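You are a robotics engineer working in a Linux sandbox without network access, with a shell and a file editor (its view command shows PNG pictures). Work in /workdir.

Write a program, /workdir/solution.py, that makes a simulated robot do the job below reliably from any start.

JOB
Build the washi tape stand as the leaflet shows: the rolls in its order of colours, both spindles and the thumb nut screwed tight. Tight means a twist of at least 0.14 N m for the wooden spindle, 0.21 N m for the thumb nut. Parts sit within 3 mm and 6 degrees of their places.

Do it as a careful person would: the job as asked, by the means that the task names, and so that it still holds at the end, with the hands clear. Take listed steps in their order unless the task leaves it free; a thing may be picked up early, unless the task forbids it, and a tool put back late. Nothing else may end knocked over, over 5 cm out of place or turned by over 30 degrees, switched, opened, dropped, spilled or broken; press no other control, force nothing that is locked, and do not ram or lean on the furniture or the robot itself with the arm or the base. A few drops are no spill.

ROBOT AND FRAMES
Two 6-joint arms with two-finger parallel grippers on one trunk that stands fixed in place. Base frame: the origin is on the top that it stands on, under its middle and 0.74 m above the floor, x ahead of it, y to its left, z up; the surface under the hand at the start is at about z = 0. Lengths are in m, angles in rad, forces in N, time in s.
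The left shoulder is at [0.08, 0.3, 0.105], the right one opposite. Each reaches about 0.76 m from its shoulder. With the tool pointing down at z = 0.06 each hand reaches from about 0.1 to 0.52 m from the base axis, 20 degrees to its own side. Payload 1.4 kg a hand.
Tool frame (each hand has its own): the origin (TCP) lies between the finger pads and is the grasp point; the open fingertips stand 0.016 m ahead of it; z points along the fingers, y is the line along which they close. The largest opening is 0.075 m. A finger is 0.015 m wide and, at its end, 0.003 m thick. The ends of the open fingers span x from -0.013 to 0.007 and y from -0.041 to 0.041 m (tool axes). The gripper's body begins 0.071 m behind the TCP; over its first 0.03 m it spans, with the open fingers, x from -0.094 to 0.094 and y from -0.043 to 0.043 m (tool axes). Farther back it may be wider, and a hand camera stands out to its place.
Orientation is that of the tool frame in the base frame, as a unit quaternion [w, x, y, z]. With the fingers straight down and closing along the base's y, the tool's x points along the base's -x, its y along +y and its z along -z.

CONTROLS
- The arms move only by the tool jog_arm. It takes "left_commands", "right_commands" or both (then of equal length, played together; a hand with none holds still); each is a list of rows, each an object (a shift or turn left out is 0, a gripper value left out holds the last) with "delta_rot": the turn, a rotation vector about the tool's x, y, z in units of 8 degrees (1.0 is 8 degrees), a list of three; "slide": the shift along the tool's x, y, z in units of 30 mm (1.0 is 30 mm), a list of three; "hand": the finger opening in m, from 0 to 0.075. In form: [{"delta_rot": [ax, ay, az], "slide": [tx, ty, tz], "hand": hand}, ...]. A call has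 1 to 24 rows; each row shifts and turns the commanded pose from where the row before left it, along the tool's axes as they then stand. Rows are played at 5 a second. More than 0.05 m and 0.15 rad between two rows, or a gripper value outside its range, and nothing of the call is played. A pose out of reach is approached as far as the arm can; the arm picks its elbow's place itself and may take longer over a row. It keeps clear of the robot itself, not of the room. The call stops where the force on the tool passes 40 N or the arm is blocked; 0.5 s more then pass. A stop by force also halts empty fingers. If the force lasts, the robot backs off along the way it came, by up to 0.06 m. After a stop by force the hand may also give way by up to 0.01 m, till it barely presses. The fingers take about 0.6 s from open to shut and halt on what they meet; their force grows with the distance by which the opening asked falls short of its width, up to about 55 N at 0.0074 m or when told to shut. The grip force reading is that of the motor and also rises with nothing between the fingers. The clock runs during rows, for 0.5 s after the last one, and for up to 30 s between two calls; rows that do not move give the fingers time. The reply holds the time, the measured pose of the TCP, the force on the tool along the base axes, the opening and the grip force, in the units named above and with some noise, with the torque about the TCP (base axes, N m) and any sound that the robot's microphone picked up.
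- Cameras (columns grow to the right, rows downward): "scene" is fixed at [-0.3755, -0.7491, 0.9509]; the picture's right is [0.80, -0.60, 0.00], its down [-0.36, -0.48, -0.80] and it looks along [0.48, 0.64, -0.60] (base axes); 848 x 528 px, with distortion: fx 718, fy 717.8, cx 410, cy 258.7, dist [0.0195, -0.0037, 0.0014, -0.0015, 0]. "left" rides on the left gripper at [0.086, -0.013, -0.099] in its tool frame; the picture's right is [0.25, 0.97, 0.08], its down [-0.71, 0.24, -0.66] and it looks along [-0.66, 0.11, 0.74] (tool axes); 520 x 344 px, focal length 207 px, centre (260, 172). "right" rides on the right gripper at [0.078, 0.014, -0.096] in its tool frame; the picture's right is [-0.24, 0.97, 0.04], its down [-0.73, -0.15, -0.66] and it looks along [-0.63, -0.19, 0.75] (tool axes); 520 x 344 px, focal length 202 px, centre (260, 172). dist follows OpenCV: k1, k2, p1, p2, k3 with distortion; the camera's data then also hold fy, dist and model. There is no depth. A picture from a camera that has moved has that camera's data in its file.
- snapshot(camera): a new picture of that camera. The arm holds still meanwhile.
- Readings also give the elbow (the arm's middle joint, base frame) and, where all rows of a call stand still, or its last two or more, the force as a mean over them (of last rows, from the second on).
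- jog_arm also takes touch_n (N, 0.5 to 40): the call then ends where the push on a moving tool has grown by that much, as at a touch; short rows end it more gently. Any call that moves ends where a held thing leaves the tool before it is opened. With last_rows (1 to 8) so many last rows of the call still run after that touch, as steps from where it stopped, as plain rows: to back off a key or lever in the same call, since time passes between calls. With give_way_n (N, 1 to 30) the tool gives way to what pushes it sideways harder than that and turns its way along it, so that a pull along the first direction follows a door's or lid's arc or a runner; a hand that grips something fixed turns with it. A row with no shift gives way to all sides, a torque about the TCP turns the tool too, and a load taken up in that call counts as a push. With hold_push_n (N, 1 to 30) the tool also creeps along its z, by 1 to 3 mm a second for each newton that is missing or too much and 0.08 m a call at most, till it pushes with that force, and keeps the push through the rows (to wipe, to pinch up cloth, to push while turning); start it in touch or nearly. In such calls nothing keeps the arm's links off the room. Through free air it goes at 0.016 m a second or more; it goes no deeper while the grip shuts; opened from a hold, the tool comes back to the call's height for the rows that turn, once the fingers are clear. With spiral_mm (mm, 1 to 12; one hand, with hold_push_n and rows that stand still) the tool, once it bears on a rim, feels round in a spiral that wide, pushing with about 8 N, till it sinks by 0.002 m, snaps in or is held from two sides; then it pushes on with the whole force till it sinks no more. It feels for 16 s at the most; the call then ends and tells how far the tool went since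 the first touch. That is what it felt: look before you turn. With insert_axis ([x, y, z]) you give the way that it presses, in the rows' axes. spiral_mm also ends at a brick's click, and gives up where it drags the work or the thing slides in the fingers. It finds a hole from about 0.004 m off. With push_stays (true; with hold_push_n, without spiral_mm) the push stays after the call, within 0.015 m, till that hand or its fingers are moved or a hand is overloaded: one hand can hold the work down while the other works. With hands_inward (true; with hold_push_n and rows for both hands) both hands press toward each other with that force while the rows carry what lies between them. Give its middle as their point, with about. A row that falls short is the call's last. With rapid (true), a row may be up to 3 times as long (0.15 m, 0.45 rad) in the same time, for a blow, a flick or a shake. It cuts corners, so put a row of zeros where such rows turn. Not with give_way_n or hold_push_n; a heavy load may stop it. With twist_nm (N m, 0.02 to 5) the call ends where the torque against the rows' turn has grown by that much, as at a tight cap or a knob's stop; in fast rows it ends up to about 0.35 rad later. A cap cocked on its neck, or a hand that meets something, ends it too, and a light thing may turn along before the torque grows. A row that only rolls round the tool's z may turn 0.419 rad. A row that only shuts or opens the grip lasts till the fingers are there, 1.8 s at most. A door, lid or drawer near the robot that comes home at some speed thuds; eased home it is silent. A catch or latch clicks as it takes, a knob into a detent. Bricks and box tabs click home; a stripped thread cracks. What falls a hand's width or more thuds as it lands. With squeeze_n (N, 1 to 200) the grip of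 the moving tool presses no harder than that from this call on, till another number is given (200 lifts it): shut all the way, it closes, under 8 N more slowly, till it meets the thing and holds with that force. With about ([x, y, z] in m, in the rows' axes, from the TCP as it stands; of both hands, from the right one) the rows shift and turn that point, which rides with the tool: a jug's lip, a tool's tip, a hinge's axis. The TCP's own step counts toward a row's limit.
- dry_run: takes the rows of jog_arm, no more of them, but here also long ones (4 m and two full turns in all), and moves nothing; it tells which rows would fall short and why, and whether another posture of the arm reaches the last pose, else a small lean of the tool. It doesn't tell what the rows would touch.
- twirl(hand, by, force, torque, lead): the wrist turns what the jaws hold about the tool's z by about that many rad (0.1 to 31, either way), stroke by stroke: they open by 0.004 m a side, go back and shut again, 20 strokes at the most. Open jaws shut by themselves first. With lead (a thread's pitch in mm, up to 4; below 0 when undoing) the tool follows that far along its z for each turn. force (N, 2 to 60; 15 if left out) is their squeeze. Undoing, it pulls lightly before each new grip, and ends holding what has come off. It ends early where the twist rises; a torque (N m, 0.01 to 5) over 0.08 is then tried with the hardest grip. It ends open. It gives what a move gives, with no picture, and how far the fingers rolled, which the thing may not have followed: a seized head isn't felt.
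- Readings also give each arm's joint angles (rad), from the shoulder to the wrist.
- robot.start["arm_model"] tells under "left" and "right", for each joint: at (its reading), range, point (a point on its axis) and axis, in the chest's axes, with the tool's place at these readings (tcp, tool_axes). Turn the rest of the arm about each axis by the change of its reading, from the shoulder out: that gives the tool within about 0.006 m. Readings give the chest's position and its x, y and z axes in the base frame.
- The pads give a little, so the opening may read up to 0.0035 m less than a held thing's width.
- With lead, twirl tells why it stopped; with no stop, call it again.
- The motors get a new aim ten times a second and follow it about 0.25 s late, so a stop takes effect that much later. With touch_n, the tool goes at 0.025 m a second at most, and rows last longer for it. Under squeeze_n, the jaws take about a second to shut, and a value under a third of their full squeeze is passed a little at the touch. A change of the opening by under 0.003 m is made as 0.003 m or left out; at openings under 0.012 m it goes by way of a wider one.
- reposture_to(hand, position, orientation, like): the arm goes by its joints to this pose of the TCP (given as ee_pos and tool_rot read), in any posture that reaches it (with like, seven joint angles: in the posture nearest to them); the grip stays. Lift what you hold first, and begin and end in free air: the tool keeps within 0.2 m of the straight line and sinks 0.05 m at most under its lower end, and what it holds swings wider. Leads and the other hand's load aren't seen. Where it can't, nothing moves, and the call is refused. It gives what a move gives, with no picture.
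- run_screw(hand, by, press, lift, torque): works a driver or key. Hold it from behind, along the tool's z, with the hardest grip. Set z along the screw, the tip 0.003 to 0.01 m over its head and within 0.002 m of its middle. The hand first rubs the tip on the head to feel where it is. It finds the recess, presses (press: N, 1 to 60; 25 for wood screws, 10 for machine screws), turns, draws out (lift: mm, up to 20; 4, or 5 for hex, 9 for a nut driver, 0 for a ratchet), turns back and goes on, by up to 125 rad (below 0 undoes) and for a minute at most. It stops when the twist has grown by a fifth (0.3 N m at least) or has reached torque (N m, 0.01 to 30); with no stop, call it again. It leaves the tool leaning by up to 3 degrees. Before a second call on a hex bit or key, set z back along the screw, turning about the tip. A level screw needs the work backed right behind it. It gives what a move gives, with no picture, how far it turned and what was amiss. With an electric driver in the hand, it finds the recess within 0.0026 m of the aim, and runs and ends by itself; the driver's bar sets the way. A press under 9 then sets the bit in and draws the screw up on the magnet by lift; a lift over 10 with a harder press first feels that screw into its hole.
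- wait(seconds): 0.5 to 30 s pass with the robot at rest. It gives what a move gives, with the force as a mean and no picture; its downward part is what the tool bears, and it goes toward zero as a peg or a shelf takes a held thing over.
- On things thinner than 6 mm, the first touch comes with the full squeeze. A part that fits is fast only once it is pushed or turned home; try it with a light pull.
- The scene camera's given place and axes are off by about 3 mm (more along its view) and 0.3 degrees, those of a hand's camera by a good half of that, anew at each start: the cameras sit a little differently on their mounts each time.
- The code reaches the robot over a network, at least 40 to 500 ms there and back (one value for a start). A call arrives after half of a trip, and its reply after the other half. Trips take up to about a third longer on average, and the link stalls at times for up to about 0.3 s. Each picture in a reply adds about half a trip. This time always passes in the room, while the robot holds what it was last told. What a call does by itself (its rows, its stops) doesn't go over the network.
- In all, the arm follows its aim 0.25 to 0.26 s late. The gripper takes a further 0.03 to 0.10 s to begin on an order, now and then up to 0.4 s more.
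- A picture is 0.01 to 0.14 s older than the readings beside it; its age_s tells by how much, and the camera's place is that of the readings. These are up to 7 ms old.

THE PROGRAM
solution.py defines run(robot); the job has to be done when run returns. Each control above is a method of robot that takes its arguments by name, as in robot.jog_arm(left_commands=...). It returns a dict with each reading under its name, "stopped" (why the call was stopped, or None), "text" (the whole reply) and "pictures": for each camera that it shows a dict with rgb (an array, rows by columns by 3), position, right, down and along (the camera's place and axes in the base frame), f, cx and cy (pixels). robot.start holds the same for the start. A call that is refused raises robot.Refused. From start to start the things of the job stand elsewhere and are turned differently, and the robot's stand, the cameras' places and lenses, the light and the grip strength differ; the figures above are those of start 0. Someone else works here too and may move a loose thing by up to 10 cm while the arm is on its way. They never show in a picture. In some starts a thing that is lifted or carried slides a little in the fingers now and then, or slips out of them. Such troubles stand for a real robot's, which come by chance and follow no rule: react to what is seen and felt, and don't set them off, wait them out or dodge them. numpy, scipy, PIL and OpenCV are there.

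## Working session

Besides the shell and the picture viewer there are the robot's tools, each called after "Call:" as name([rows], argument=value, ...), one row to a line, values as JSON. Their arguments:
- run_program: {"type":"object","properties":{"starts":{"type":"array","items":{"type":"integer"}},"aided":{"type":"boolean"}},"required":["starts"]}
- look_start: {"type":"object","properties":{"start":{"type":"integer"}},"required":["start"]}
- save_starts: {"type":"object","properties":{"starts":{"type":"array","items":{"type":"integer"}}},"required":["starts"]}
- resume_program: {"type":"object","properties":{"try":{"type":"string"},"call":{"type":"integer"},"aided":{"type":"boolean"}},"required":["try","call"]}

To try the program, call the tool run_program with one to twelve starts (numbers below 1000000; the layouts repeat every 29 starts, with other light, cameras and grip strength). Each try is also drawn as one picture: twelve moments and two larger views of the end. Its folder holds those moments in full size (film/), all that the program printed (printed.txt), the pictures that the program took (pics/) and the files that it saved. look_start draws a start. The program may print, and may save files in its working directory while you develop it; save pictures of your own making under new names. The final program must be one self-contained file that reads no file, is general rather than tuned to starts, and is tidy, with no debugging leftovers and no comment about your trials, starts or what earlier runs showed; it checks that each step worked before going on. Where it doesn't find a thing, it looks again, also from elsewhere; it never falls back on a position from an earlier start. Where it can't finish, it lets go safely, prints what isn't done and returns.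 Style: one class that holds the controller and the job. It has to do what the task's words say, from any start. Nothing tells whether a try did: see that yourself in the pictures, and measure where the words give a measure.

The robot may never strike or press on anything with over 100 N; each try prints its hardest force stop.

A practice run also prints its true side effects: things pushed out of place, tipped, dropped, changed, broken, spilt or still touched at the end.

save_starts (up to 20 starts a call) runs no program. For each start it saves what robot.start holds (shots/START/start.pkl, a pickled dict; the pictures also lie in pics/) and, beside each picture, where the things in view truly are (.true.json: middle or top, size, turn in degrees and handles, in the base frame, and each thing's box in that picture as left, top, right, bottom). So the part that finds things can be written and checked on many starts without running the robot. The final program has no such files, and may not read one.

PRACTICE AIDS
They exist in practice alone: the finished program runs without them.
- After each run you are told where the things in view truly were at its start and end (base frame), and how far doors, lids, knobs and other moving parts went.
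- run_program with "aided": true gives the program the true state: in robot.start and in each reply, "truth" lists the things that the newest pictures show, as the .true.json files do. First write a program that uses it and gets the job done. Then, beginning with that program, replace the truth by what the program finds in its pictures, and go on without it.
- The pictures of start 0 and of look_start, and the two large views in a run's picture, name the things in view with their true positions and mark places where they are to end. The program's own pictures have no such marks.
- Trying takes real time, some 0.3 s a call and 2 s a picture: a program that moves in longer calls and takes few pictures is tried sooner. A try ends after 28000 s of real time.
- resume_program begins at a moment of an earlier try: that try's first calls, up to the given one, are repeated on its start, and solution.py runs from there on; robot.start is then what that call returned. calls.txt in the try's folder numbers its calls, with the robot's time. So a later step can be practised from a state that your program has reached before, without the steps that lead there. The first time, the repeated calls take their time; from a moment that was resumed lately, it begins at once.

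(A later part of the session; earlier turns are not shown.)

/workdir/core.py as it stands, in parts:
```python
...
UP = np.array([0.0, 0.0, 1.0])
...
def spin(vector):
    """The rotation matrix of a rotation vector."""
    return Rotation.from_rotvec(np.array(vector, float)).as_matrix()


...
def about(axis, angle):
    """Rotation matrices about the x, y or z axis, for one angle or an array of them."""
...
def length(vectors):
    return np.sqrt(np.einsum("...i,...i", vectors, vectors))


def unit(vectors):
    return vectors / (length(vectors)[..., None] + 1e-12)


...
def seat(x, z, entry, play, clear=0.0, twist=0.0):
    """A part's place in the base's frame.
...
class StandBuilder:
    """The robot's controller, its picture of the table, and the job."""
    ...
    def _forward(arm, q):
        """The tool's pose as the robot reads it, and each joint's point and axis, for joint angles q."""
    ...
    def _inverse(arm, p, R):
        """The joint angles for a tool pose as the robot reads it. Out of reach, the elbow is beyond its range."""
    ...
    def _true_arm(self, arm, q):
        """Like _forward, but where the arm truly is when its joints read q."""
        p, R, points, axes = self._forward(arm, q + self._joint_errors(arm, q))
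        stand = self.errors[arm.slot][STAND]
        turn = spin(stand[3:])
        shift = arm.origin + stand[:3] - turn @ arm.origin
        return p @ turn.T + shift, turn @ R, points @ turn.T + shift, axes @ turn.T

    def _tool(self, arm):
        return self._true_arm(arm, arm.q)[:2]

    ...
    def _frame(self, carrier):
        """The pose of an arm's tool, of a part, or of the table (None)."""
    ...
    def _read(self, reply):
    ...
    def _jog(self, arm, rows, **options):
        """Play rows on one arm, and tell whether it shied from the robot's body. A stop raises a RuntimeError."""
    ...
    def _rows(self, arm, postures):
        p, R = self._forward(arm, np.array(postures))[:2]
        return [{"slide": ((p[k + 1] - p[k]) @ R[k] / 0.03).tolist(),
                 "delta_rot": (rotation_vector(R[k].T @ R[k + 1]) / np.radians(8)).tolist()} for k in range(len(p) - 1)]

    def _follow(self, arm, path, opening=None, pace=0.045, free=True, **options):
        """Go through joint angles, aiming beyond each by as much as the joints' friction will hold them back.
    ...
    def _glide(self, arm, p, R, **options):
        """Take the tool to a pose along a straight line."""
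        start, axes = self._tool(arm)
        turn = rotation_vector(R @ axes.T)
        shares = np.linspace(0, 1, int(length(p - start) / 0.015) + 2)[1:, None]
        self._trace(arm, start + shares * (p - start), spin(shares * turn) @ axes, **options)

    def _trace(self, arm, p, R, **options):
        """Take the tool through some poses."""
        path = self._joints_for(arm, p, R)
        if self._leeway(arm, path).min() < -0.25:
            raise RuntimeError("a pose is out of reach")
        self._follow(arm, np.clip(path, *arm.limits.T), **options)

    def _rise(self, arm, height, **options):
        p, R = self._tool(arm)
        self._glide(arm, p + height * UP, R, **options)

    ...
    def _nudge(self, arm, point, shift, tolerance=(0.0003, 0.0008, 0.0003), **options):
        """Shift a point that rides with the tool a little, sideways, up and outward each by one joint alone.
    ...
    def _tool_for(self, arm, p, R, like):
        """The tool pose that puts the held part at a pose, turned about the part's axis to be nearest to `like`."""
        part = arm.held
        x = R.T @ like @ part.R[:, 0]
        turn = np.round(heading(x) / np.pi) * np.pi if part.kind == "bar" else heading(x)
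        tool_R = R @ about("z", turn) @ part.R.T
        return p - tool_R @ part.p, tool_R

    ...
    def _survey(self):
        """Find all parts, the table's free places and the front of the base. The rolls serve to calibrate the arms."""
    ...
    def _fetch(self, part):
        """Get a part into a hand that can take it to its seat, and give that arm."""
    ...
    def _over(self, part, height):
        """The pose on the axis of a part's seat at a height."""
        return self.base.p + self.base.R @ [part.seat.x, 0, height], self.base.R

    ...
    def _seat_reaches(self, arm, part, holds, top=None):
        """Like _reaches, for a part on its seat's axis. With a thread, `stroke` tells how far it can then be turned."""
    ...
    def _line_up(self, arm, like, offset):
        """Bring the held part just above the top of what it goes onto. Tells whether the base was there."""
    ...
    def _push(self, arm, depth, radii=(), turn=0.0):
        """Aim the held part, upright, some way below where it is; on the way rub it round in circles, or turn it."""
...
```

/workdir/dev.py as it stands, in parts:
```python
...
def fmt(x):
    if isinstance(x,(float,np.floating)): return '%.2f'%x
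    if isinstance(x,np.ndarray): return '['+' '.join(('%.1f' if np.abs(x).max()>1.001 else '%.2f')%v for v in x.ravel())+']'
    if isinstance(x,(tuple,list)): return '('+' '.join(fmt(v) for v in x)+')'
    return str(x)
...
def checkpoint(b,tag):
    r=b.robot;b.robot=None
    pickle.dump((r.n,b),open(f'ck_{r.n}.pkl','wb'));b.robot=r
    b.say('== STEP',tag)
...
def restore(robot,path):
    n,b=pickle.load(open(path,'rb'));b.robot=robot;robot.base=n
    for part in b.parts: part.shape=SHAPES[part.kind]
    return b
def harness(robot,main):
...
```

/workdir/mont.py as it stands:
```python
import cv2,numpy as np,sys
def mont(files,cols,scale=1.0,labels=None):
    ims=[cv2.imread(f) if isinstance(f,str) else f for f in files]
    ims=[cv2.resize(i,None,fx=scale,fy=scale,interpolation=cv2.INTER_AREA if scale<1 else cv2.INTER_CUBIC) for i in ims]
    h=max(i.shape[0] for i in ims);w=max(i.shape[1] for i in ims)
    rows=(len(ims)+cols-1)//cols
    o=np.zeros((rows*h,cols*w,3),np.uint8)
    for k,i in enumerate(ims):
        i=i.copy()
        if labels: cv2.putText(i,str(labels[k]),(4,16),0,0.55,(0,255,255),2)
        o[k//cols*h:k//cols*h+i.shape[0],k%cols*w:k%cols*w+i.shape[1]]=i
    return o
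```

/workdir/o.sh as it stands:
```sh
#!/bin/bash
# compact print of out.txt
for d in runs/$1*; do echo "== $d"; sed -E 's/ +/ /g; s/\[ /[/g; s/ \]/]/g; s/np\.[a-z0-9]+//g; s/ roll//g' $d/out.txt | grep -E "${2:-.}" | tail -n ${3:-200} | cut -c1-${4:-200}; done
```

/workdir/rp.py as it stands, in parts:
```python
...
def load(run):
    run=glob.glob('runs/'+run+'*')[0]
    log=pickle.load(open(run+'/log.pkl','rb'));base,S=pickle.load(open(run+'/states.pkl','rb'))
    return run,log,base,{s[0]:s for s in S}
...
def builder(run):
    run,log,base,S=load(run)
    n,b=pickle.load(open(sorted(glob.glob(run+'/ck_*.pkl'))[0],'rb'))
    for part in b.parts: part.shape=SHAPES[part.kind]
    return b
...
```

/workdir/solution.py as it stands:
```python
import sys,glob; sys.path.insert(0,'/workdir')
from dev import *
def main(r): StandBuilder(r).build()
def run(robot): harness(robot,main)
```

```bash
cd /workdir && export OMP_NUM_THREADS=1 OPENBLAS_NUM_THREADS=1 && cat > st.py <<'E'
"""joint stiffness and friction from logs"""
from rp import *
for run in sorted(glob.glob('runs/025*')):
    run=run[5:];b=builder(run);_,log,base,S=load(run);D=[]
    for name,arm in b.arms.items():
        cmd=None;prev=None
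        for nm,k,r in log:
            if nm not in('start','jog_arm') or (nm=='jog_arm' and f'{name}_commands' not in k): continue
            w,x,y,z=r[f'{name}_tool_rot'];p=np.array(r[f'{name}_ee_pos']);R=Rotation.from_quat([x,y,z,w]).as_matrix()
            if nm=='start' or r['stopped'] or 'short' in r['text']: cmd=[p.copy(),R];prev=None;continue
            for row in k[f'{name}_commands']:
                cmd[0]=cmd[0]+cmd[1]@np.array(row.get('slide',[0,0,0]))*.03;cmd[1]=cmd[1]@spin(np.array(row.get('delta_rot',[0,0,0]))*np.radians(8))
            q=b._inverse(arm,p,R);e=b._inverse(arm,*cmd)-q
            _,_,P,A=b._forward(arm,q);tau=np.cross(A,p-P)@r[f'{name}_wrist_force']+A@r[f'{name}_moment']
            if prev is not None and np.abs(q-prev[2]).max()<.1: D.append(np.r_[e-prev[0],tau-prev[1],tau])
            prev=e,tau,q
    D=np.array(D);k=[];c=[]
    for j in range(6):
        x,y=D[:,j],D[:,6+j];m=np.abs(x)<.06;k.append(-(x*y)[m].sum()/(x*x)[m].sum());c.append(-np.corrcoef(x[m],y[m])[0,1])
    n,b2=pickle.load(open(max(glob.glob('runs/'+run+'/ck_*.pkl'),key=lambda s:int(s.split('ck_')[1][:-4])),'rb'))
    print(run[-3:],'k',np.round(k),'r',np.round(c,2),'|tau|',np.percentile(np.abs(D[:,12:]),70,0).round(2),'lag',(b2.left.lag*1e3).round(0))
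E
python3 st.py
```

```text
180 k [13. 11. 57. -4. -2.  6.] r [ 0.18  0.19  0.59 -0.07 -0.08  0.56] |tau| [0.18 0.22 0.47 0.27 0.11 0.05] lag [ 5. 11. 11.  8.  7.  7.]
184 k [-0. -3. 51. -9.  3.  7.] r [-0.   -0.07  0.54 -0.17  0.11  0.48] |tau| [0.21 0.32 0.58 0.41 0.1  0.06] lag [ 3. 15.  8. 11.  6.  6.]
185 k [14. 12. 37. -4. -7.  3.] r [ 0.13  0.2   0.57 -0.11 -0.2   0.1 ] |tau| [0.21 0.23 0.5  0.34 0.11 0.06] lag [ 6.  7.  8. 10.  8.  5.]
186 k [17.  3. 49. -8.  0.  4.] r [ 0.18  0.08  0.55 -0.17  0.02  0.38] |tau| [0.21 0.24 0.5  0.31 0.11 0.05] lag [ 4. 15. 11. 11. 10.  9.]
188 k [ 6.  9. 34.  1.  3.  7.] r [0.05 0.19 0.38 0.01 0.11 0.51] |tau| [0.21 0.27 0.52 0.32 0.1  0.06] lag [ 3. 12. 10. 11.  9.  6.]
195 k [  0.  -1.  54. -16.   3.   6.] r [ 0.   -0.02  0.72 -0.32  0.12  0.48] |tau| [0.2  0.31 0.58 0.38 0.1  0.05] lag [ 5. 11. 11. 11.  8.  7.]
197 k [17.  2. 46. -9.  2.  5.] r [ 0.19  0.04  0.51 -0.17  0.06  0.34] |tau| [0.21 0.29 0.55 0.41 0.1  0.06] lag [ 4. 15. 10. 11.  6.  6.]
199 k [ 14.   3.  51. -12.   2.   6.] r [ 0.15  0.08  0.63 -0.23  0.07  0.53] |tau| [0.22 0.28 0.54 0.34 0.11 0.06] lag [ 5. 15.  9.  9.  8.  8.]
```

```bash
cd /workdir && cat > x1.py <<'E'
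import sys,glob; sys.path.insert(0,'/workdir')
from dev import *
def tru(b,part):
    T=b.robot.truth;B=[t for t in T if 'stand base' in t['name']][0];p=b._frame(part)[0]
    t=min([t for t in T if part.kind in t['name']],key=lambda t:length(p[:2]-t['centre'][:2]))
    a=np.radians(B['yaw']);ax=np.array([[np.cos(a),np.sin(a)],[-np.sin(a),np.cos(a)]]);l=ax@(np.array(t['centre'][:2])-B['centre'][:2]);l[0]-=round(l[0]/.048)*.048
    return np.r_[l@ax*1e3,(t['foot_top_z'][0]-B['foot_top_z'][0])*1e3,t['tilt']]
def spiral(R0,R1,turns=6):
    n=7*turns;r=np.interp(np.arange(n+1),[0,.55*n,.9*n,n],[R0,R1,R0,0]);return r[:,None]*about('z',.9*np.arange(n+1))[...,0]
def raw(b,arm,aims):
    b._jog(arm,b._rows(arm,[arm.aim,*aims]));arm.aim=aims[-1]
def cart(b,arm,c,depth,R0,R1):
    p,R=b._tool_for(arm,c-depth*UP,b.base.R,b._tool(arm)[1]);s=np.r_[[[0,0,0]],spiral(R0,R1)]
    b._trace(arm,p+s,np.array([R]*len(s)),free=False)
def joint(b,arm,c,depth,R0,R1,J):
    pt=b._frame(arm.held)[0];b._nudge(arm,pt,c-depth*UP-pt,free=False)
    P,A=b._true_arm(arm,arm.q)[2:];E=np.cross(A,pt-P)[J][:,:2];s=spiral(R0,R1)
    aims=np.tile(arm.aim,(len(s),1));aims[:,J]+=np.linalg.solve(E.T,s[:,:2].T).T;raw(b,arm,aims)
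def old(b,arm,c):
    b._nudge(arm,b._frame(arm.held)[0],-0.007*UP,free=False);b._push(arm,0.003,(0.0015,0.0025,0.0035))
S={'A':old,'B':lambda *a:cart(*a,.004,.002,.007),'C':lambda *a:cart(*a,.007,.003,.010),
   'D':lambda *a:joint(*a,.004,.003,.009,[3,4]),'E':lambda *a:joint(*a,.007,.004,.012,[3,4]),'F':lambda *a:joint(*a,.006,.003,.010,[3,0])}
def main(r):
    b=StandBuilder(r);b._survey();b.setbacks,b.false_alarms=0,set();part=b.to_do[0];arm=b._fetch(part);b.checkpoint('held')
    reach=b._seat_reaches(arm,part,None,part.seat.entry);like=reach.R[0,reach.cost.argmin()];rng=np.random.default_rng(1)
    b._line_up(arm,like,np.zeros(3));bias=np.r_[tru(b,part)[:2]/1e3-(b._frame(part)[0]-b._over(part,0)[0])[:2],0]
    for rep in range(3):
      for m in (.002,.0035,.005):
        for name,f in S.items():
            off=m*about('z',rng.uniform(0,6.28))[:,0]-bias;c=b._over(part,part.seat.entry)[0]+off
            b._glide(arm,*b._tool_for(arm,c+.005*UP,b.base.R,like))
            for _ in range(4):
                pt=b._frame(part)[0]
                if not b._nudge(arm,pt,c+.003*UP-pt,(.0006,.001,.0006)): break
            t0=tru(b,part);f(b,arm,c);t1=tru(b,part)
            print('TRIAL',name,m*1e3,*np.r_[t0,t1,(b._frame(part)[0]-c)*1e3,arm.force].round(1))
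            b._rise(arm,.014)
    b._rise(arm,.05)
def run(robot): harness(robot,main)
E
cp x1.py solution.py
cat > xs.py <<'E'
import glob,sys,numpy as np,collections
R=collections.defaultdict(list)
for d in sorted(glob.glob('runs/'+sys.argv[1]+'*')):
    L=[l.split() for l in open(d+'/out.txt') if l.startswith('TRIAL')];per=collections.defaultdict(str);Z=[[],[]]
    for l in L:
        v=np.array(l[2:],float);ok=v[7]<25.5 and np.hypot(v[5],v[6])<4;R[l[1],v[0]].append(ok);per[l[1]]+='.#'[int(ok)];Z[int(ok)].append(v[11])
    print(d[-3:],dict(per),'tilt',L and L[-1][10],'z out/in',*['%.1f+-%.1f'%(np.mean(z),np.std(z)) for z in Z if z])
for n in sorted({k[0] for k in R}): print(n,[(k[1],round(float(np.mean(v)),2)) for k,v in R.items() if k[0]==n])
E
```

```text
(no output)
```

Call:
run_program(starts=[145,148,167,185,195,149], aided=true)

```text
start 145: the program ran to its end; ended at 1054 s after 517 calls; force stops 0; side effects: washi spindle0 is still touched; picture: runs/026_start145/film.png
truly, at the start (base frame, m): iron stand base middle [0.383, 0.088, 0.051], turned -91.0 degrees; brass tube middle [0.196, 0.02, 0.032], turned -101.0 degrees; red dotty washi roll middle [0.306, -0.12, 0.007], turned -158.0 degrees; orange dotty washi roll middle [0.259, 0.18, 0.007], turned 52.0 degrees; yellow dotty washi roll middle [0.464, -0.144, 0.007], turned -161.0 degrees; green dotty washi roll middle [0.273, 0.089, 0.007], turned -131.0 degrees; teal dotty washi roll middle [0.317, 0.316, 0.007], turned 39.0 degrees; blue dotty washi roll middle [0.185, 0.305, 0.007], turned 26.0 degrees; purple dotty washi roll middle [0.403, -0.208, 0.007], turned -76.0 degrees; pink dotty washi roll middle [0.114, 0.121, 0.007], turned 125.0 degrees; keeper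 bar middle [0.439, 0.295, 0.005], turned -133.0 degrees; wooden spindle middle [0.469, 0.179, 0.014], turned -38.0 degrees; wooden spindle middle [0.456, 0.065, 0.014], turned -75.0 degrees; thumb nut middle [0.299, -0.038, 0.007], turned 114.0 degrees; brass press cap middle [0.419, -0.267, 0.006], turned 86.0 degrees; brass press cap middle [0.358, -0.277, 0.006], turned 116.0 degrees
truly, at the end (base frame, m): iron stand base middle [0.386, 0.093, 0.051], turned -98.0 degrees; brass tube middle [0.196, 0.02, 0.032], turned -101.0 degrees; orange dotty washi roll middle [0.259, 0.18, 0.007], turned 52.0 degrees; yellow dotty washi roll middle [0.464, -0.144, 0.007], turned -161.0 degrees; green dotty washi roll middle [0.273, 0.089, 0.007], turned -131.0 degrees; teal dotty washi roll middle [0.317, 0.316, 0.007], turned 39.0 degrees; blue dotty washi roll middle [0.185, 0.305, 0.007], turned 26.0 degrees; purple dotty washi roll middle [0.403, -0.208, 0.007], turned -76.0 degrees; pink dotty washi roll middle [0.114, 0.121, 0.007], turned 125.0 degrees; keeper bar middle [0.439, 0.295, 0.005], turned -133.0 degrees; wooden spindle middle [0.39, 0.143, 0.122], turned 102.0 degrees; wooden spindle middle [0.456, 0.065, 0.014], turned -75.0 degrees; washi stand leaflet middle [0.628, 0.052, 0.132], turned -89.0 degrees; plaque back middle [0.332, -0.483, 0.027], turned -89.0 degrees; red heart charm middle [0.274, -0.291, 0.004], turned -36.0 degrees; thick spacer frame middle [0.266, -0.689, 0.019], turned -89.0 degrees

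start 148: the program ran to its end; ended at 829 s after 440 calls; force stops 0; side effects: washi spindle0 is still touched; picture: runs/026_start148/film.png
truly, at the start (base frame, m): iron stand base middle [0.315, 0.083, 0.047], turned -72.0 degrees; brass tube middle [0.386, -0.017, 0.029], turned -108.0 degrees; red dotty washi roll middle [0.195, 0.025, 0.004], turned -3.0 degrees; orange dotty washi roll middle [0.239, 0.237, 0.004], turned 142.0 degrees; yellow dotty washi roll middle [0.387, 0.245, 0.004], turned 155.0 degrees; green dotty washi roll middle [0.365, -0.074, 0.004], turned 94.0 degrees; teal dotty washi roll middle [0.4, -0.197, 0.004], turned 142.0 degrees; blue dotty washi roll middle [0.17, 0.18, 0.004], turned -121.0 degrees; purple dotty washi roll middle [0.263, -0.051, 0.004], turned -32.0 degrees; pink dotty washi roll middle [0.257, -0.214, 0.004], turned -46.0 degrees; keeper bar middle [0.39, 0.315, 0.002], turned 176.0 degrees; wooden spindle middle [0.466, 0.043, 0.011], turned -160.0 degrees; wooden spindle middle [0.46, -0.035, 0.011], turned 138.0 degrees; thumb nut middle [0.465, 0.171, 0.004], turned -167.0 degrees; brass press cap middle [0.413, -0.281, 0.003], turned 71.0 degrees; brass press cap middle [0.453, -0.301, 0.003], turned 116.0 degrees
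truly, at the end (base frame, m): iron stand base middle [0.309, 0.087, 0.047], turned -70.0 degrees; brass tube middle [0.386, -0.017, 0.029], turned -108.0 degrees; red dotty washi roll middle [0.195, 0.025, 0.004], turned -3.0 degrees; orange dotty washi roll middle [0.239, 0.237, 0.004], turned 142.0 degrees; yellow dotty washi roll middle [0.387, 0.245, 0.004], turned 155.0 degrees; green dotty washi roll middle [0.365, -0.074, 0.004], turned 94.0 degrees; teal dotty washi roll middle [0.4, -0.197, 0.004], turned 142.0 degrees; blue dotty washi roll middle [0.17, 0.18, 0.004], turned -121.0 degrees; purple dotty washi roll middle [0.263, -0.051, 0.004], turned -32.0 degrees; pink dotty washi roll middle [0.257, -0.214, 0.004], turned -46.0 degrees; keeper bar middle [0.39, 0.315, 0.002], turned 176.0 degrees; wooden spindle middle [0.303, 0.12, 0.121], turned 29.0 degrees; wooden spindle middle [0.46, -0.035, 0.011], turned 138.0 degrees; thumb nut middle [0.465, 0.171, 0.004], turned -167.0 degrees; plaque back middle [0.356, -0.467, 0.024], turned -87.0 degrees; washi stand leaflet middle [0.63, 0.078, 0.129], turned -87.0 degrees

start 167: the program ran to its end; ended at 860 s after 481 calls; force stops 0; side effects: washi spindle0 is still touched; picture: runs/026_start167/film.png
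truly, at the start (base frame, m): iron stand base middle [0.435, 0.019, 0.042], turned 177.0 degrees; red dotty washi roll middle [0.339, 0.284, -0.001], turned 145.0 degrees; orange dotty washi roll middle [0.42, 0.29, -0.001], turned -26.0 degrees; yellow dotty washi roll middle [0.457, 0.189, -0.001], turned -13.0 degrees; green dotty washi roll middle [0.247, 0.318, -0.001], turned -4.0 degrees; teal dotty washi roll middle [0.572, -0.128, -0.001], turned 167.0 degrees; blue dotty washi roll middle [0.242, -0.094, -0.001], turned -80.0 degrees; purple dotty washi roll middle [0.25, 0.196, -0.001], turned 22.0 degrees; pink dotty washi roll middle [0.379, -0.074, -0.001], turned -31.0 degrees; keeper bar middle [0.195, 0.253, -0.004], turned -1.0 degrees; wooden spindle middle [0.485, -0.069, 0.005], turned 1.0 degrees; thumb nut middle [0.344, 0.123, -0.002], turned 168.0 degrees; brass press cap middle [0.372, -0.311, -0.002], turned 147.0 degrees; brass press cap middle [0.442, -0.288, -0.002], turned 92.0 degrees; brass press cap middle [0.362, -0.21, -0.002], turned 71.0 degrees; starry backing board middle [0.463, -0.4, 0.005], turned -74.0 degrees
truly, at the end (base frame, m): iron stand base middle [0.437, 0.022, 0.042], turned 180.0 degrees; red dotty washi roll middle [0.339, 0.284, -0.001], turned 145.0 degrees; orange dotty washi roll middle [0.42, 0.29, -0.001], turned -26.0 degrees; yellow dotty washi roll middle [0.457, 0.189, -0.001], turned -13.0 degrees; green dotty washi roll middle [0.247, 0.318, -0.001], turned -4.0 degrees; teal dotty washi roll middle [0.572, -0.128, -0.001], turned 167.0 degrees; blue dotty washi roll middle [0.242, -0.094, -0.001], turned -80.0 degrees; purple dotty washi roll middle [0.25, 0.196, -0.001], turned 22.0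 degrees; keeper bar middle [0.195, 0.253, -0.004], turned -1.0 degrees; wooden spindle middle [0.488, 0.008, 0.076], turned 114.0 degrees; wooden spindle middle [0.485, -0.069, 0.005], turned 1.0 degrees; thumb nut middle [0.344, 0.123, -0.002], turned 168.0 degrees; washi stand leaflet middle [0.632, 0.127, 0.124], turned -87.0 degrees; brass press cap middle [0.362, -0.21, -0.002], turned 71.0 degrees; pink disc charm middle [0.227, -0.368, -0.004], turned -121.0 degrees; yellow star charm middle [0.215, -0.317, -0.004], turned -136.0 degrees
~^^^^^^^^^^^^^^^^^^^^^^^^^^^^^^^^^^^^
  File "/workdir/core.py", line 1082, in _glide
    self._trace(arm, start + shares * (p - start), spin(shares * turn) @ axes, **options)
    ~~~~~~~~~~~^^^^^^^^^^^^^^^^^^^^^^^^^^^^^^^^^^^^^^^^^^^^^^^^^^^^^^^^^^^^^^^^^^^^^^^^^^
  File "/workdir/core.py", line 1088, in _trace
    raise RuntimeError("a pose is out of reach")
RuntimeError: a pose is out of reach

start 185: the program ran to its end; ended at 951 s after 529 calls; force stops 0; side effects: washi spindle1 is still touched; picture: runs/026_start185/film.png
truly, at the start (base frame, m): iron stand base middle [0.348, 0.204, 0.05], turned 88.0 degrees; brass tube middle [0.327, 0.07, 0.031], turned -108.0 degrees; red dotty washi roll middle [0.319, 0.413, 0.007], turned 39.0 degrees; orange dotty washi roll middle [0.318, -0.009, 0.007], turned 21.0 degrees; yellow dotty washi roll middle [0.494, 0.267, 0.007], turned -107.0 degrees; green dotty washi roll middle [0.517, 0.143, 0.007], turned 34.0 degrees; teal dotty washi roll middle [0.128, -0.013, 0.007], turned 6.0 degrees; blue dotty washi roll middle [0.125, 0.417, 0.007], turned -83.0 degrees; purple dotty washi roll middle [0.478, 0.08, 0.007], turned 135.0 degrees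; pink dotty washi roll middle [0.372, 0.075, 0.007], turned -143.0 degrees; keeper bar middle [0.457, 0.396, 0.004], turned 6.0 degrees; wooden spindle middle [0.445, 0.144, 0.013], turned 29.0 degrees; wooden spindle middle [0.405, -0.054, 0.013], turned 126.0 degrees; thumb nut middle [0.245, 0.169, 0.006], turned -79.0 degrees; starry backing board middle [0.409, -0.301, 0.012], turned -97.0 degrees; brass press cap middle [0.367, -0.2, 0.006], turned 42.0 degrees
truly, at the end (base frame, m): iron stand base middle [0.354, 0.199, 0.05], turned 91.0 degrees; brass tube middle [0.327, 0.07, 0.031], turned -108.0 degrees; red dotty washi roll middle [0.319, 0.413, 0.007], turned 39.0 degrees; orange dotty washi roll middle [0.318, -0.009, 0.007], turned 21.0 degrees; yellow dotty washi roll middle [0.494, 0.267, 0.007], turned -107.0 degrees; green dotty washi roll middle [0.517, 0.143, 0.007], turned 34.0 degrees; teal dotty washi roll middle [0.128, -0.013, 0.007], turned 6.0 degrees; blue dotty washi roll middle [0.125, 0.417, 0.007], turned -83.0 degrees; purple dotty washi roll middle [0.478, 0.08, 0.007], turned 135.0 degrees; pink dotty washi roll middle [0.372, 0.075, 0.007], turned -143.0 degrees; keeper bar middle [0.457, 0.396, 0.004], turned 6.0 degrees; wooden spindle middle [0.445, 0.144, 0.013], turned 29.0 degrees; wooden spindle middle [0.363, 0.145, 0.12], turned 178.0 degrees; thumb nut middle [0.245, 0.169, 0.006], turned -79.0 degrees; thick spacer frame middle [0.197, -0.515, 0.018], turned -97.0 degrees; clear pane middle [0.287, -0.526, 0.015], turned -97.0 degrees

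start 195: the program ran to its end; ended at 967 s after 474 calls; force stops 0; side effects: washi spindle0 is still touched; picture: runs/026_start195/film.png
truly, at the start (base frame, m): iron stand base middle [0.22, 0.041, 0.041], turned 2.0 degrees; brass tube middle [0.339, -0.041, 0.022], turned -123.0 degrees; red dotty washi roll middle [0.183, 0.251, -0.002], turned -29.0 degrees; orange dotty washi roll middle [0.258, 0.34, -0.002], turned 86.0 degrees; yellow dotty washi roll middle [0.133, 0.198, -0.002], turned 64.0 degrees; green dotty washi roll middle [0.235, 0.215, -0.002], turned 58.0 degrees; teal dotty washi roll middle [0.478, -0.015, -0.002], turned -2.0 degrees; blue dotty washi roll middle [0.407, -0.01, -0.002], turned 97.0 degrees; purple dotty washi roll middle [0.476, -0.288, -0.002], turned -173.0 degrees; pink dotty washi roll middle [0.315, -0.203, -0.002], turned -139.0 degrees; keeper bar middle [0.345, 0.231, -0.005], turned -40.0 degrees; wooden spindle middle [0.411, -0.089, 0.004], turned -163.0 degrees; wooden spindle middle [0.413, 0.079, 0.004], turned -17.0 degrees; thumb nut middle [0.404, -0.137, -0.003], turned 80.0 degrees; brass press cap middle [0.398, -0.246, -0.003], turned 79.0 degrees; brass press cap middle [0.392, -0.379, -0.003], turned 125.0 degrees
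truly, at the end (base frame, m): iron stand base middle [0.204, 0.049, 0.041], turned -5.0 degrees; brass tube middle [0.339, -0.041, 0.022], turned -123.0 degrees; red dotty washi roll middle [0.183, 0.251, -0.002], turned -29.0 degrees; orange dotty washi roll middle [0.258, 0.34, -0.002], turned 86.0 degrees; yellow dotty washi roll middle [0.133, 0.198, -0.002], turned 64.0 degrees; green dotty washi roll middle [0.235, 0.215, -0.002], turned 58.0 degrees; teal dotty washi roll middle [0.478, -0.015, -0.002], turned -2.0 degrees; blue dotty washi roll middle [0.407, -0.01, -0.002], turned 97.0 degrees; purple dotty washi roll middle [0.476, -0.288, -0.002], turned -173.0 degrees; pink dotty washi roll middle [0.315, -0.203, -0.002], turned -139.0 degrees; keeper bar middle [0.345, 0.231, -0.005], turned -40.0 degrees; wooden spindle middle [0.174, 0.037, 0.111], turned 59.0 degrees; wooden spindle middle [0.413, 0.079, 0.004], turned -17.0 degrees; thumb nut middle [0.404, -0.137, -0.003], turned 80.0 degrees; brass press cap middle [0.304, -0.286, -0.003], turned 127.0 degrees; red heart charm middle [0.25, -0.306, -0.005], turned -133.0 degrees

start 149: the program ran to its end; ended at 668 s after 376 calls; force stops 0; side effects: washi spindle1 is still touched; picture: runs/026_start149/film.png
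truly, at the start (base frame, m): iron stand base middle [0.347, 0.172, 0.049], turned -94.0 degrees; brass tube middle [0.218, 0.248, 0.031], turned -50.0 degrees; red dotty washi roll middle [0.166, 0.341, 0.006], turned 44.0 degrees; orange dotty washi roll middle [0.468, 0.283, 0.006], turned 30.0 degrees; yellow dotty washi roll middle [0.427, 0.11, 0.006], turned 102.0 degrees; green dotty washi roll middle [0.436, 0.201, 0.006], turned -41.0 degrees; teal dotty washi roll middle [0.224, 0.362, 0.006], turned 131.0 degrees; blue dotty washi roll middle [0.255, 0.008, 0.006], turned 159.0 degrees; purple dotty washi roll middle [0.306, -0.057, 0.006], turned -53.0 degrees; pink dotty washi roll middle [0.159, 0.459, 0.006], turned 9.0 degrees; keeper bar middle [0.345, 0.379, 0.004], turned -171.0 degrees; wooden spindle middle [0.144, 0.23, 0.013], turned -158.0 degrees; wooden spindle middle [0.198, 0.111, 0.013], turned 101.0 degrees; thumb nut middle [0.153, 0.03, 0.006], turned 22.0 degrees; starry backing board middle [0.366, -0.355, 0.014], turned -97.0 degrees; brass press cap middle [0.334, -0.24, 0.005], turned 100.0 degrees
truly, at the end (base frame, m): iron stand base middle [0.342, 0.187, 0.049], turned -102.0 degrees; brass tube middle [0.218, 0.248, 0.031], turned -50.0 degrees; red dotty washi roll middle [0.166, 0.341, 0.006], turned 44.0 degrees; orange dotty washi roll middle [0.468, 0.283, 0.006], turned 30.0 degrees; yellow dotty washi roll middle [0.427, 0.11, 0.006], turned 102.0 degrees; green dotty washi roll middle [0.436, 0.201, 0.006], turned -41.0 degrees; teal dotty washi roll middle [0.224, 0.362, 0.006], turned 131.0 degrees; blue dotty washi roll middle [0.255, 0.008, 0.006], turned 159.0 degrees; keeper bar middle [0.345, 0.379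, 0.004], turned -171.0 degrees; wooden spindle middle [0.144, 0.23, 0.013], turned -158.0 degrees; wooden spindle middle [0.351, 0.234, 0.059], turned -46.0 degrees; thumb nut middle [0.153, 0.03, 0.006], turned 22.0 degrees; thick spacer frame middle [0.163, -0.537, 0.018], turned -97.0 degrees; clear pane middle [0.252, -0.548, 0.014], turned -97.0 degrees; washi stand leaflet middle [0.605, 0.114, 0.131], turned -95.0 degrees; plaque back middle [0.257, -0.342, 0.026], turned -97.0 degrees
, **options) and length(np.subtract(*self._forward(arm, np.array([arm.q, last]))[0])) > 0.005:
       ~~~~~~~~~^^^^^^^^^^^^^^^^^^^^^^
  File "/workdir/core.py", line 579, in _jog
    raise RuntimeError(f"the {arm.name} arm was stopped: {reply['stopped']}")
RuntimeError: the left arm was stopped: stopped in row 3 (left hand): the held thing left the tool; the commanded pose is now the measured one
```

```bash
cd /workdir && python3 xs.py 026 | sed 's/np.float64//g'; tail -qn2 runs/026*/out.txt | cut -c1-150
```

```text
145 {'A': '.##......', 'B': '##.......', 'C': '##.......', 'D': '.#.......', 'E': '.#.......', 'F': '##.#.....'} tilt 25.0 z out/in -1.6+-4.3 -1.0+-2.3
148 {'A': '#........', 'B': '.#.....#.', 'C': '.........', 'D': '.........', 'E': '.........', 'F': '#........'} tilt 4.0 z out/in -3.1+-2.1 -4.5+-0.6
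149 {'A': '#.#####', 'B': '######', 'C': '.#####', 'D': '.#####', 'E': '.#####', 'F': '.#####'} tilt 0.0 z out/in -0.6+-0.5 2.3+-2.9
167 {'A': '#.#......', 'B': '.........', 'C': '#.#......', 'D': '#.#......', 'E': '.........', 'F': '.#.......'} tilt 2.0 z out/in -4.8+-2.4 -4.5+-1.2
185 {'A': '.........', 'B': '#........', 'C': '.........', 'D': '##.......', 'E': '..#......', 'F': '...##....'} tilt 6.0 z out/in -1.7+-2.0 -2.9+-1.0
195 {'A': '..#......', 'B': '##.......', 'C': '.#.......', 'D': '.#.......', 'E': '.#.......', 'F': '.#.......'} tilt 5.0 z out/in -5.3+-3.3 -3.2+-1.8
A [((2.0), 0.28), ((3.5), 0.12), ((5.0), 0.29)]
B [((2.0), 0.29), ((3.5), 0.35), ((5.0), 0.12)]
C [((2.0), 0.18), ((3.5), 0.24), ((5.0), 0.18)]
D [((2.0), 0.18), ((3.5), 0.29), ((5.0), 0.18)]
E [((2.0), 0.06), ((3.5), 0.24), ((5.0), 0.18)]
F [((2.0), 0.29), ((3.5), 0.35), ((5.0), 0.12)]
TRIAL F 5.0 -8.7 1.5 27.0 24.0 -4.7 3.5 17.0 25.0 2.4 2.1 -6.5 -0.1 -0.7 0.9
MEM 251 CPU 42
TRIAL F 5.0 5.4 -9.1 32.0 3.0 11.4 -13.1 23.0 4.0 5.8 -2.8 -6.7 0.0 0.1 -0.1
MEM 305 CPU 45
RuntimeError: the left arm was stopped: stopped in row 3 (left hand): the held thing left the tool; the commanded pose is now the measured one
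MEM 244 CPU 42
RuntimeError: a pose is out of reach
MEM 330 CPU 36
TRIAL F 5.0 -6.8 1.0 31.0 7.0 -6.8 -0.0 25.0 6.0 -0.2 -0.7 -3.4 0.2 -0.2 2.7
MEM 391 CPU 48
TRIAL F 5.0 15.8 -19.2 29.0 5.0 17.8 -16.2 18.0 5.0 0.7 1.3 -8.5 -0.2 -0.9 -0.9
MEM 252 CPU 46
```

```bash
cd /workdir && for s in 145 185 195; do echo $s; grep TRIAL runs/026_start$s/out.txt | head -14 | sed 's/TRIAL //; s/\.0 / /g' | awk '{printf "%s %s t0(%s %s %s) t1(%s %s %s tilt %s) b(%s %s %s) F(%s %s %s)\n",$1,$2,$3,$4,$5,$7,$8,$9,$10,$11,$12,$13,$14,$15,$16}'; done; python3 - <<'E'
import pickle,glob,numpy as np
for d in sorted(glob.glob('/workdir/runs/026*')):
    log=pickle.load(open(d+'/log.pkl','rb'));last=None;o=[];k=0
    for n,(nm,kw,r) in enumerate(log):
        rows=len(kw.get('left_commands',kw.get('right_commands',[])))
        B=[t for t in r.get('truth') or [] if 'stand base' in t['name']]
        if B:
            v=np.r_[np.array(B[0]['centre'][:2])*1e3,B[0]['yaw']]
            if last is not None and np.abs(v-last).max()>1.5: o.append((n,rows,(v-last).round().astype(int).tolist()))
            last=v
    print(d[-3:],o[:9])
E
```

```text
145
A 2 t0(-3.8 0 29) t1(-2.8 -1 27 tilt 1) b(0.9 -0.6 0.1) F(1.9 -0.6 1.6)
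B 2 t0(0.2 0 29) t1(0.2 0 24 tilt 0) b(-0.9 0.8 -2.8) F(-1.3 -0.9 -0.5)
C 2 t0(-0.8 3 30) t1(0.2 0 24 tilt 0) b(0.1 -0.8 -3.7) F(0.4 -2.5 -1.3)
D 2 t0(1.2 -3 31) t1(5.2 -7 27 tilt 0) b(4.9 -3.8 -1.1) F(0.6 0.1 1.2)
E 2 t0(-1.8 -1 31) t1(4.2 -11 26 tilt 2) b(5.2 -10.2 -1.6) F(0.4 -0.3 3.1)
F 2 t0(-1.8 -1 30) t1(0.2 0 24 tilt 1) b(3 1.3 -4.5) F(-0.8 0.4 0.4)
A 3.5 t0(0.2 -1 25) t1(-0.7 0 24 tilt 0) b(0.5 8.5 -3.4) F(0.1 -3.4 -1.2)
B 3.5 t0(-0.8 0 28) t1(0.7 0 24 tilt 0) b(-3.7 9.2 -2.1) F(2.8 0.3 -1.6)
C 3.5 t0(-0.7 -1 28) t1(-0.5 0.1 24 tilt 0) b(6.1 7.4 -1.3) F(3.8 0.4 -1.0)
D 3.5 t0(-0 -0.7 28) t1(-0.5 0.6 25 tilt 3) b(10.9 12.2 1.3) F(0.9 5.1 -2.7)
E 3.5 t0(-0 0.3 29) t1(-1.2 0.2 25 tilt 3) b(5.5 15.3 2.2) F(-0.5 6.6 -2.4)
F 3.5 t0(0.3 -1 27) t1(0.5 0.1 24 tilt 0) b(5.7 7.3 0.5) F(-0.9 3.5 -3.2)
A 5 t0(0.3 0 24) t1(0.5 0.1 24 tilt 0) b(2.4 -3.1 1.9) F(2.4 0 -5.2)
B 5 t0(0.2 0.4 30) t1(-4.7 -23.5 35 tilt 2) b(6.2 -19 12.9) F(2.4 -0.9 -0.6)
185
A 2 t0(-3.3 -0 27) t1(-4.3 -2 27 tilt 1) b(-0.4 -0.9 1.5) F(0.2 0.1 1.0)
B 2 t0(0.7 -0 28) t1(0.7 -0 24 tilt 0) b(0.7 0.6 -1.5) F(3.3 -0.8 2.0)
C 2 t0(-3.2 2 27) t1(-7.2 2 27 tilt 1) b(-2.8 -0.3 0.8) F(0.2 -0.7 4.0)
D 2 t0(-2.2 1 29) t1(-0.2 -0 24 tilt 0) b(1.5 -0.9 -2) F(-0.1 -0.8 2.3)
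E 2 t0(-5 3 28) t1(-6 -3 27 tilt 1) b(-0.6 -5.8 0.6) F(0.2 -0.3 5.5)
F 2 t0(-7 2 27) t1(-5 3 27 tilt 0) b(0.8 0.7 0.7) F(0.5 -0.8 3.9)
A 3.5 t0(-1 -2 28) t1(-1 -3 27 tilt 2) b(3.2 -1 0.9) F(2.8 -1.6 2.6)
B 3.5 t0(-7 3 29) t1(-9 3 26 tilt 2) b(-1.4 -0.2 0.6) F(1 -0.4 1.9)
C 3.5 t0(-7 -0 29) t1(-11 1 26 tilt 2) b(-2 0.9 0.3) F(3 -1.9 4.3)
D 3.5 t0(-1 2 28) t1(0 -0 24 tilt 0) b(0.8 -2.1 -2.5) F(2.1 -0.9 5.6)
E 3.5 t0(-6.8 -2 29) t1(-5.8 -5 27 tilt 1) b(1.1 -3.8 0.5) F(-0.2 0 6.3)
F 3.5 t0(-11.8 1 29) t1(-9.8 3 27 tilt 1) b(1.2 1.9 -0) F(0.8 0.9 3.8)
A 5 t0(-8.8 7 28) t1(-11.8 5 26 tilt 2) b(-1.1 -0.8 0.2) F(1.7 -1 2.4)
B 5 t0(-5.8 -3 29) t1(-9.8 -3 26 tilt 2) b(-2.7 -0.3 0.3) F(1.7 -0.9 2.1)
195
A 2 t0(-2 0.7 32) t1(-4 2.7 27 tilt 1) b(-0.9 3.2 -1.3) F(0.2 -1.4 0.5)
B 2 t0(1 -0.3 31) t1(-0 0.7 24 tilt 0) b(-1.5 1.1 -3.9) F(-1.1 -2.4 -1.8)
C 2 t0(-0 1.7 32) t1(5 4.7 27 tilt 1) b(4.4 3.7 -1.5) F(0.6 -2.2 0.8)
D 2 t0(2 -1.3 32) t1(7 3.7 27 tilt 1) b(6.1 4 -1.7) F(-0.8 -0.8 2.7)
E 2 t0(-1 1.7 30) t1(7 7.7 27 tilt 1) b(7.8 5.4 -2.3) F(-0.9 -0.6 3.4)
F 2 t0(-1 0.7 32) t1(-0 6.7 27 tilt 1) b(3 5.2 -2.4) F(0.2 -0.9 2.6)
A 3.5 t0(1 -3.3 32) t1(2 -3.3 27 tilt 2) b(0.1 0.6 -2.3) F(0.2 -2.3 0.1)
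B 3.5 t0(-3 1.7 31) t1(-0 -0.2 24 tilt 0) b(2.6 -0.1 -4.8) F(0.1 -2 0.2)
C 3.5 t0(-4 -3.2 32) t1(-0 -0.2 24 tilt 0) b(3.2 2.9 -5.6) F(-0.8 -1.3 0.9)
D 3.5 t0(1 0.7 26) t1(-0 -0.3 25 tilt 1) b(-12.5 0.3 -4) F(-3.8 -0.6 -1.5)
E 3.5 t0(0.9 -0.5 31) t1(-0.1 -0.5 25 tilt 2) b(-17.6 2.8 -2) F(-5.3 -1.7 -2.8)
F 3.5 t0(-0 -0.2 29) t1(-0 -0.8 25 tilt 3) b(-16.5 7.5 -0.6) F(-4.9 0.4 -0.8)
A 5 t0(-0.1 -1.3 31) t1(-0.1 0.7 25 tilt 0) b(-10.2 8.3 -1.2) F(0.8 -2.6 -7.8)
B 5 t0(19.8 -10.2 36) t1(-22 -2 34 tilt 4) b(11.5 13.2 8.3) F(-0.1 -0.6 -1.4)
145 [(132, 1, [-1, 2, 0]), (139, 23, [2, 0, -1]), (140, 1, [-1, 2, 0]), (141, 1, [-2, 1, 2]), (146, 24, [1, 3, 1]), (147, 20, [-3, 0, 2]), (153, 1, [0, 0, -2]), (154, 24, [4, -3, -1]), (156, 1, [-2, -2, 1])]
148 [(127, 1, [-3, 2, 1])]
149 [(69, 1, [-3, 0, 2]), (70, 1, [2, 1, -1]), (77, 1, [-1, 2, 1]), (79, 1, [0, 2, -1]), (123, 1, [-3, 0, 3]), (131, 1, [-2, -1, 2]), (132, 1, [6, 2, -4]), (140, 1, [-5, 0, 6]), (141, 2, [-2, 3, 2])]
167 [(159, 24, [0, -2, 0]), (181, 20, [0, 1, 2])]
185 [(130, 1, [2, -1, 1]), (191, 1, [2, -1, 1]), (243, 1, [-4, -1, -2]), (244, 1, [2, 0, 0]), (296, 1, [1, -2, 0]), (341, 1, [2, -1, 1])]
195 [(127, 1, [-2, -2, 1]), (136, 1, [-2, -5, 5]), (137, 2, [-3, 1, -1]), (141, 1, [2, 0, -1]), (142, 1, [-2, 1, 0]), (145, 1, [-1, -4, 3]), (146, 3, [-3, 4, -2]), (151, 1, [-1, 1, -2]), (154, 1, [1, -3, 3])]
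```

```bash
cd /workdir && ls runs/026*/ck_* && cat > x2.py <<'E'
import sys,glob; sys.path.insert(0,'/workdir')
from x1 import *
def main(r):
    b=restore(r,glob.glob('/workdir/runs/026_start185/ck_*')[0]);b._read(r.start);arm=b.busy;part=arm.held
    reach=b._seat_reaches(arm,part,None,part.seat.entry);like=reach.R[0,reach.cost.argmin()]
    u=unit((b.base.p-arm.origin)*[1,1,0]);M=np.array([u,np.cross(UP,u),UP]);print('tool x',M@like[:,0])
    for mode in 'cart','wrist':
        off=.008*unit(like[:,0]*[1,1,0]);b._line_up(arm,like,off);c=b._over(part,part.seat.entry)[0]+off
        q=arm.q.copy();q[1]+=.007/.33;b._follow(arm,[q],free=False);a0=arm.aim.copy()
        show=lambda s: print('X',mode,fmt(M@s*1e3+[0,0,9])[:-5],'b',fmt(M@(b._frame(part)[0]-c)*1e3),'t',np.round(M[:2,:2]@(tru(b,part)[:2]-off[:2]*1e3)),tru(b,part)[2],'F',fmt(M@arm.force))
        show(np.zeros(3))
        p,R=b._tool_for(arm,c-.004*UP,b.base.R,b._tool(arm)[1]);P,A=b._true_arm(arm,arm.q)[2:];E=np.cross(A,c-P)[[3,4]][:,:2]
        for k in range(16):
            s=(.003 if k<8 else .006)*about('z',k*np.pi/4)[:,0]@M
            if mode=='cart': b._trace(arm,(p+s)[None],R[None],free=False)
            else: a=a0.copy();a[[3,4]]+=np.linalg.solve(E.T,s[:2]);raw(b,arm,[a])
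            show(s)
        b._rise(arm,.014)
def run(robot): harness(robot,main)
E
cp x2.py solution.py
```

```text
runs/026_start145/ck_74.pkl
runs/026_start148/ck_62.pkl
runs/026_start149/ck_57.pkl
runs/026_start167/ck_59.pkl
runs/026_start185/ck_108.pkl
runs/026_start195/ck_58.pkl
```

Call:
resume_program(try="026_start185", call=108, aided=true)

```text
start 185: the program ran to its end; ended at 243 s after 56 calls; force stops 0; side effects: washi spindle1 is still touched; picture: runs/027_start185/film.png
truly, at the start (base frame, m): iron stand base middle [0.348, 0.204, 0.05], turned 88.0 degrees; brass tube middle [0.327, 0.07, 0.031], turned -108.0 degrees; red dotty washi roll middle [0.319, 0.413, 0.007], turned 39.0 degrees; orange dotty washi roll middle [0.318, -0.009, 0.007], turned 21.0 degrees; yellow dotty washi roll middle [0.494, 0.267, 0.007], turned -107.0 degrees; green dotty washi roll middle [0.517, 0.143, 0.007], turned 34.0 degrees; teal dotty washi roll middle [0.128, -0.013, 0.007], turned 6.0 degrees; blue dotty washi roll middle [0.125, 0.417, 0.007], turned -83.0 degrees; purple dotty washi roll middle [0.478, 0.08, 0.007], turned 135.0 degrees; pink dotty washi roll middle [0.372, 0.075, 0.007], turned -143.0 degrees; keeper bar middle [0.457, 0.396, 0.004], turned 6.0 degrees; wooden spindle middle [0.445, 0.144, 0.013], turned 29.0 degrees; wooden spindle middle [0.405, -0.054, 0.013], turned 126.0 degrees; thumb nut middle [0.245, 0.169, 0.006], turned -79.0 degrees; starry backing board middle [0.409, -0.301, 0.012], turned -97.0 degrees; brass press cap middle [0.367, -0.2, 0.006], turned 42.0 degrees
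truly, at the end (base frame, m): iron stand base middle [0.348, 0.204, 0.05], turned 88.0 degrees; brass tube middle [0.327, 0.07, 0.031], turned -108.0 degrees; red dotty washi roll middle [0.319, 0.413, 0.007], turned 39.0 degrees; orange dotty washi roll middle [0.318, -0.009, 0.007], turned 21.0 degrees; yellow dotty washi roll middle [0.494, 0.267, 0.007], turned -107.0 degrees; green dotty washi roll middle [0.517, 0.143, 0.007], turned 34.0 degrees; teal dotty washi roll middle [0.128, -0.013, 0.007], turned 6.0 degrees; blue dotty washi roll middle [0.125, 0.417, 0.007], turned -83.0 degrees; purple dotty washi roll middle [0.478, 0.08, 0.007], turned 135.0 degrees; pink dotty washi roll middle [0.372, 0.075, 0.007], turned -143.0 degrees; keeper bar middle [0.457, 0.396, 0.004], turned 6.0 degrees; wooden spindle middle [0.445, 0.144, 0.013], turned 29.0 degrees; wooden spindle middle [0.34, 0.151, 0.074], turned 172.0 degrees; thumb nut middle [0.245, 0.169, 0.006], turned -79.0 degrees; thick spacer frame middle [0.197, -0.515, 0.018], turned -97.0 degrees; brass press cap middle [0.365, -0.09, 0.006], turned 56.0 degrees
```

```bash
cd /workdir && ./o.sh 027 '^X|tool x|Error' 60 120 | sed -E 's/(\.[0-9])[0-9]/\1/g'
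```

```text
== runs/027_start185
tool x [-0.8 -0.5 0.1]
X cart [0.0 0.0 b [-0.8 0.2 0.9] t [1. -0.] 27.0 F [-1.3 0.2 1.7]
X cart [3.0 0.0 b [0.3 0.2 0.6] t [1. -0.] 27.0 F [0.5 -0.0 5.5]
X cart [2.1 2.1 b [0.3 0.6 0.6] t [1. -0.] 27.0 F [2.1 -0.3 5.7]
X cart [0.0 3.0 b [0.1 1.8 1.1] t [0. 1.] 27.0 F [2.1 -0.5 -0.1]
X cart [-2.1 2.1 b [0.4 1.3 1.0] t [-1. 1.] 27.0 F [2.5 -0.5 3.7]
X cart [-3.0 0.0 b [0.1 0.7 0.4] t [-1. 1.] 27.0 F [1.9 1.6 7.3]
X cart [-2.1 -2.1 b [-0.3 0.1 0.5] t [-1. 1.] 27.0 F [0.3 2.0 6.4]
X cart [-0.0 -3.0 b [0.8 -0.9 0.5] t [-0. -1.] 26.00000000000004 F [-0.8 1.3 5.5]
X cart [2.1 -2.1 b [1.9 -2.6 0.9] t [1. -3.] 27.0 F [-2.0 -0.0 0.9]
X cart [6.0 -0.0 b [2.6 -1.6 0.7] t [2. -2.] 27.0 F [-1.8 -0.6 0.4]
X cart [4.2 4.2 b [3.2 1.1 0.7] t [3. -0.] 27.0 F [1.7 -0.8 5.5]
X cart [0.0 6.0 b [2.3 1.5 0.8] t [1. 0.] 27.0 F [1.8 0.2 3.0]
X cart [-4.2 4.2 b [2.2 1.9 1.1] t [1. 0.] 26.00000000000004 F [4.0 0.1 3.1]
X cart [-6.0 0.0 b [0.4 0.3 0.8] t [1. 0.] 26.00000000000004 F [1.1 0.1 5.7]
X cart [-4.2 -4.2 b [1.0 -0.7 0.6] t [1. -1.] 26.00000000000004 F [-0.8 0.6 7.1]
X cart [-0.0 -6.0 b [0.6 -5.1 1.1] t [0. -5.] 27.0 F [-0.6 0.3 0.6]
X cart [4.2 -4.2 b [1.0 -4.6 0.7] t [1. -5.] 27.0 F [-2.4 0.6 2.4]
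X wrist [0.0 0.0 b [0.0 -0.3 1.1] t [1. -1.] 27.0 F [-1.4 1.0 2.8]
X wrist [3.0 0.0 b [0.7 -0.1 1.0] t [1. -1.] 27.0 F [-1.0 -0.8 3.3]
X wrist [2.1 2.1 b [-0.0 0.1 1.3] t [1. -1.] 27.0 F [-0.3 -0.3 2.3]
X wrist [0.0 3.0 b [-0.6 0.2 1.4] t [1. -1.] 27.0 F [-2.0 -0.0 2.5]
X wrist [-2.1 2.1 b [-0.3 0.4 1.4] t [1. -1.] 27.0 F [0.2 -0.2 2.9]
X wrist [-3.0 0.0 b [-0.8 0.2 1.6] t [1. -1.] 27.0 F [-0.4 0.7 1.5]
X wrist [-2.1 -2.1 b [-0.5 0.0 1.6] t [1. -1.] 27.0 F [-0.9 -0.1 3.0]
X wrist [-0.0 -3.0 b [-0.5 -0.3 1.6] t [1. -1.] 27.0 F [-2.0 0.9 2.5]
X wrist [2.1 -2.1 b [-0.0 -0.4 1.3] t [1. -1.] 27.0 F [-2.2 -0.1 3.5]
X wrist [6.0 -0.0 b [1.1 0.1 1.0] t [1. -1.] 27.0 F [0.6 0.5 5.1]
X wrist [4.2 4.2 b [0.3 0.5 0.9] t [1. -1.] 27.0 F [-1.5 0.8 3.5]
X wrist [0.0 6.0 b [-0.3 0.5 1.2] t [1. -1.] 27.0 F [-0.6 0.1 3.3]
X wrist [-4.2 4.2 b [-0.7 0.4 1.3] t [1. -1.] 27.0 F [-0.7 0.4 2.6]
X wrist [-6.0 0.0 b [-0.8 -0.3 1.6] t [1. -1.] 27.0 F [0.1 -0.7 0.7]
X wrist [-4.2 -4.2 b [-0.8 -0.6 1.4] t [1. -1.] 27.0 F [-1.1 0.1 1.7]
X wrist [-0.0 -6.0 b [-0.5 -2.7 1.5] t [1. -2.] 27.0 F [-2.7 0.1 0.7]
X wrist [4.2 -4.2 b [0.7 -2.5 1.3] t [1. -2.] 27.0 F [1.6 0.4 4.8]
```

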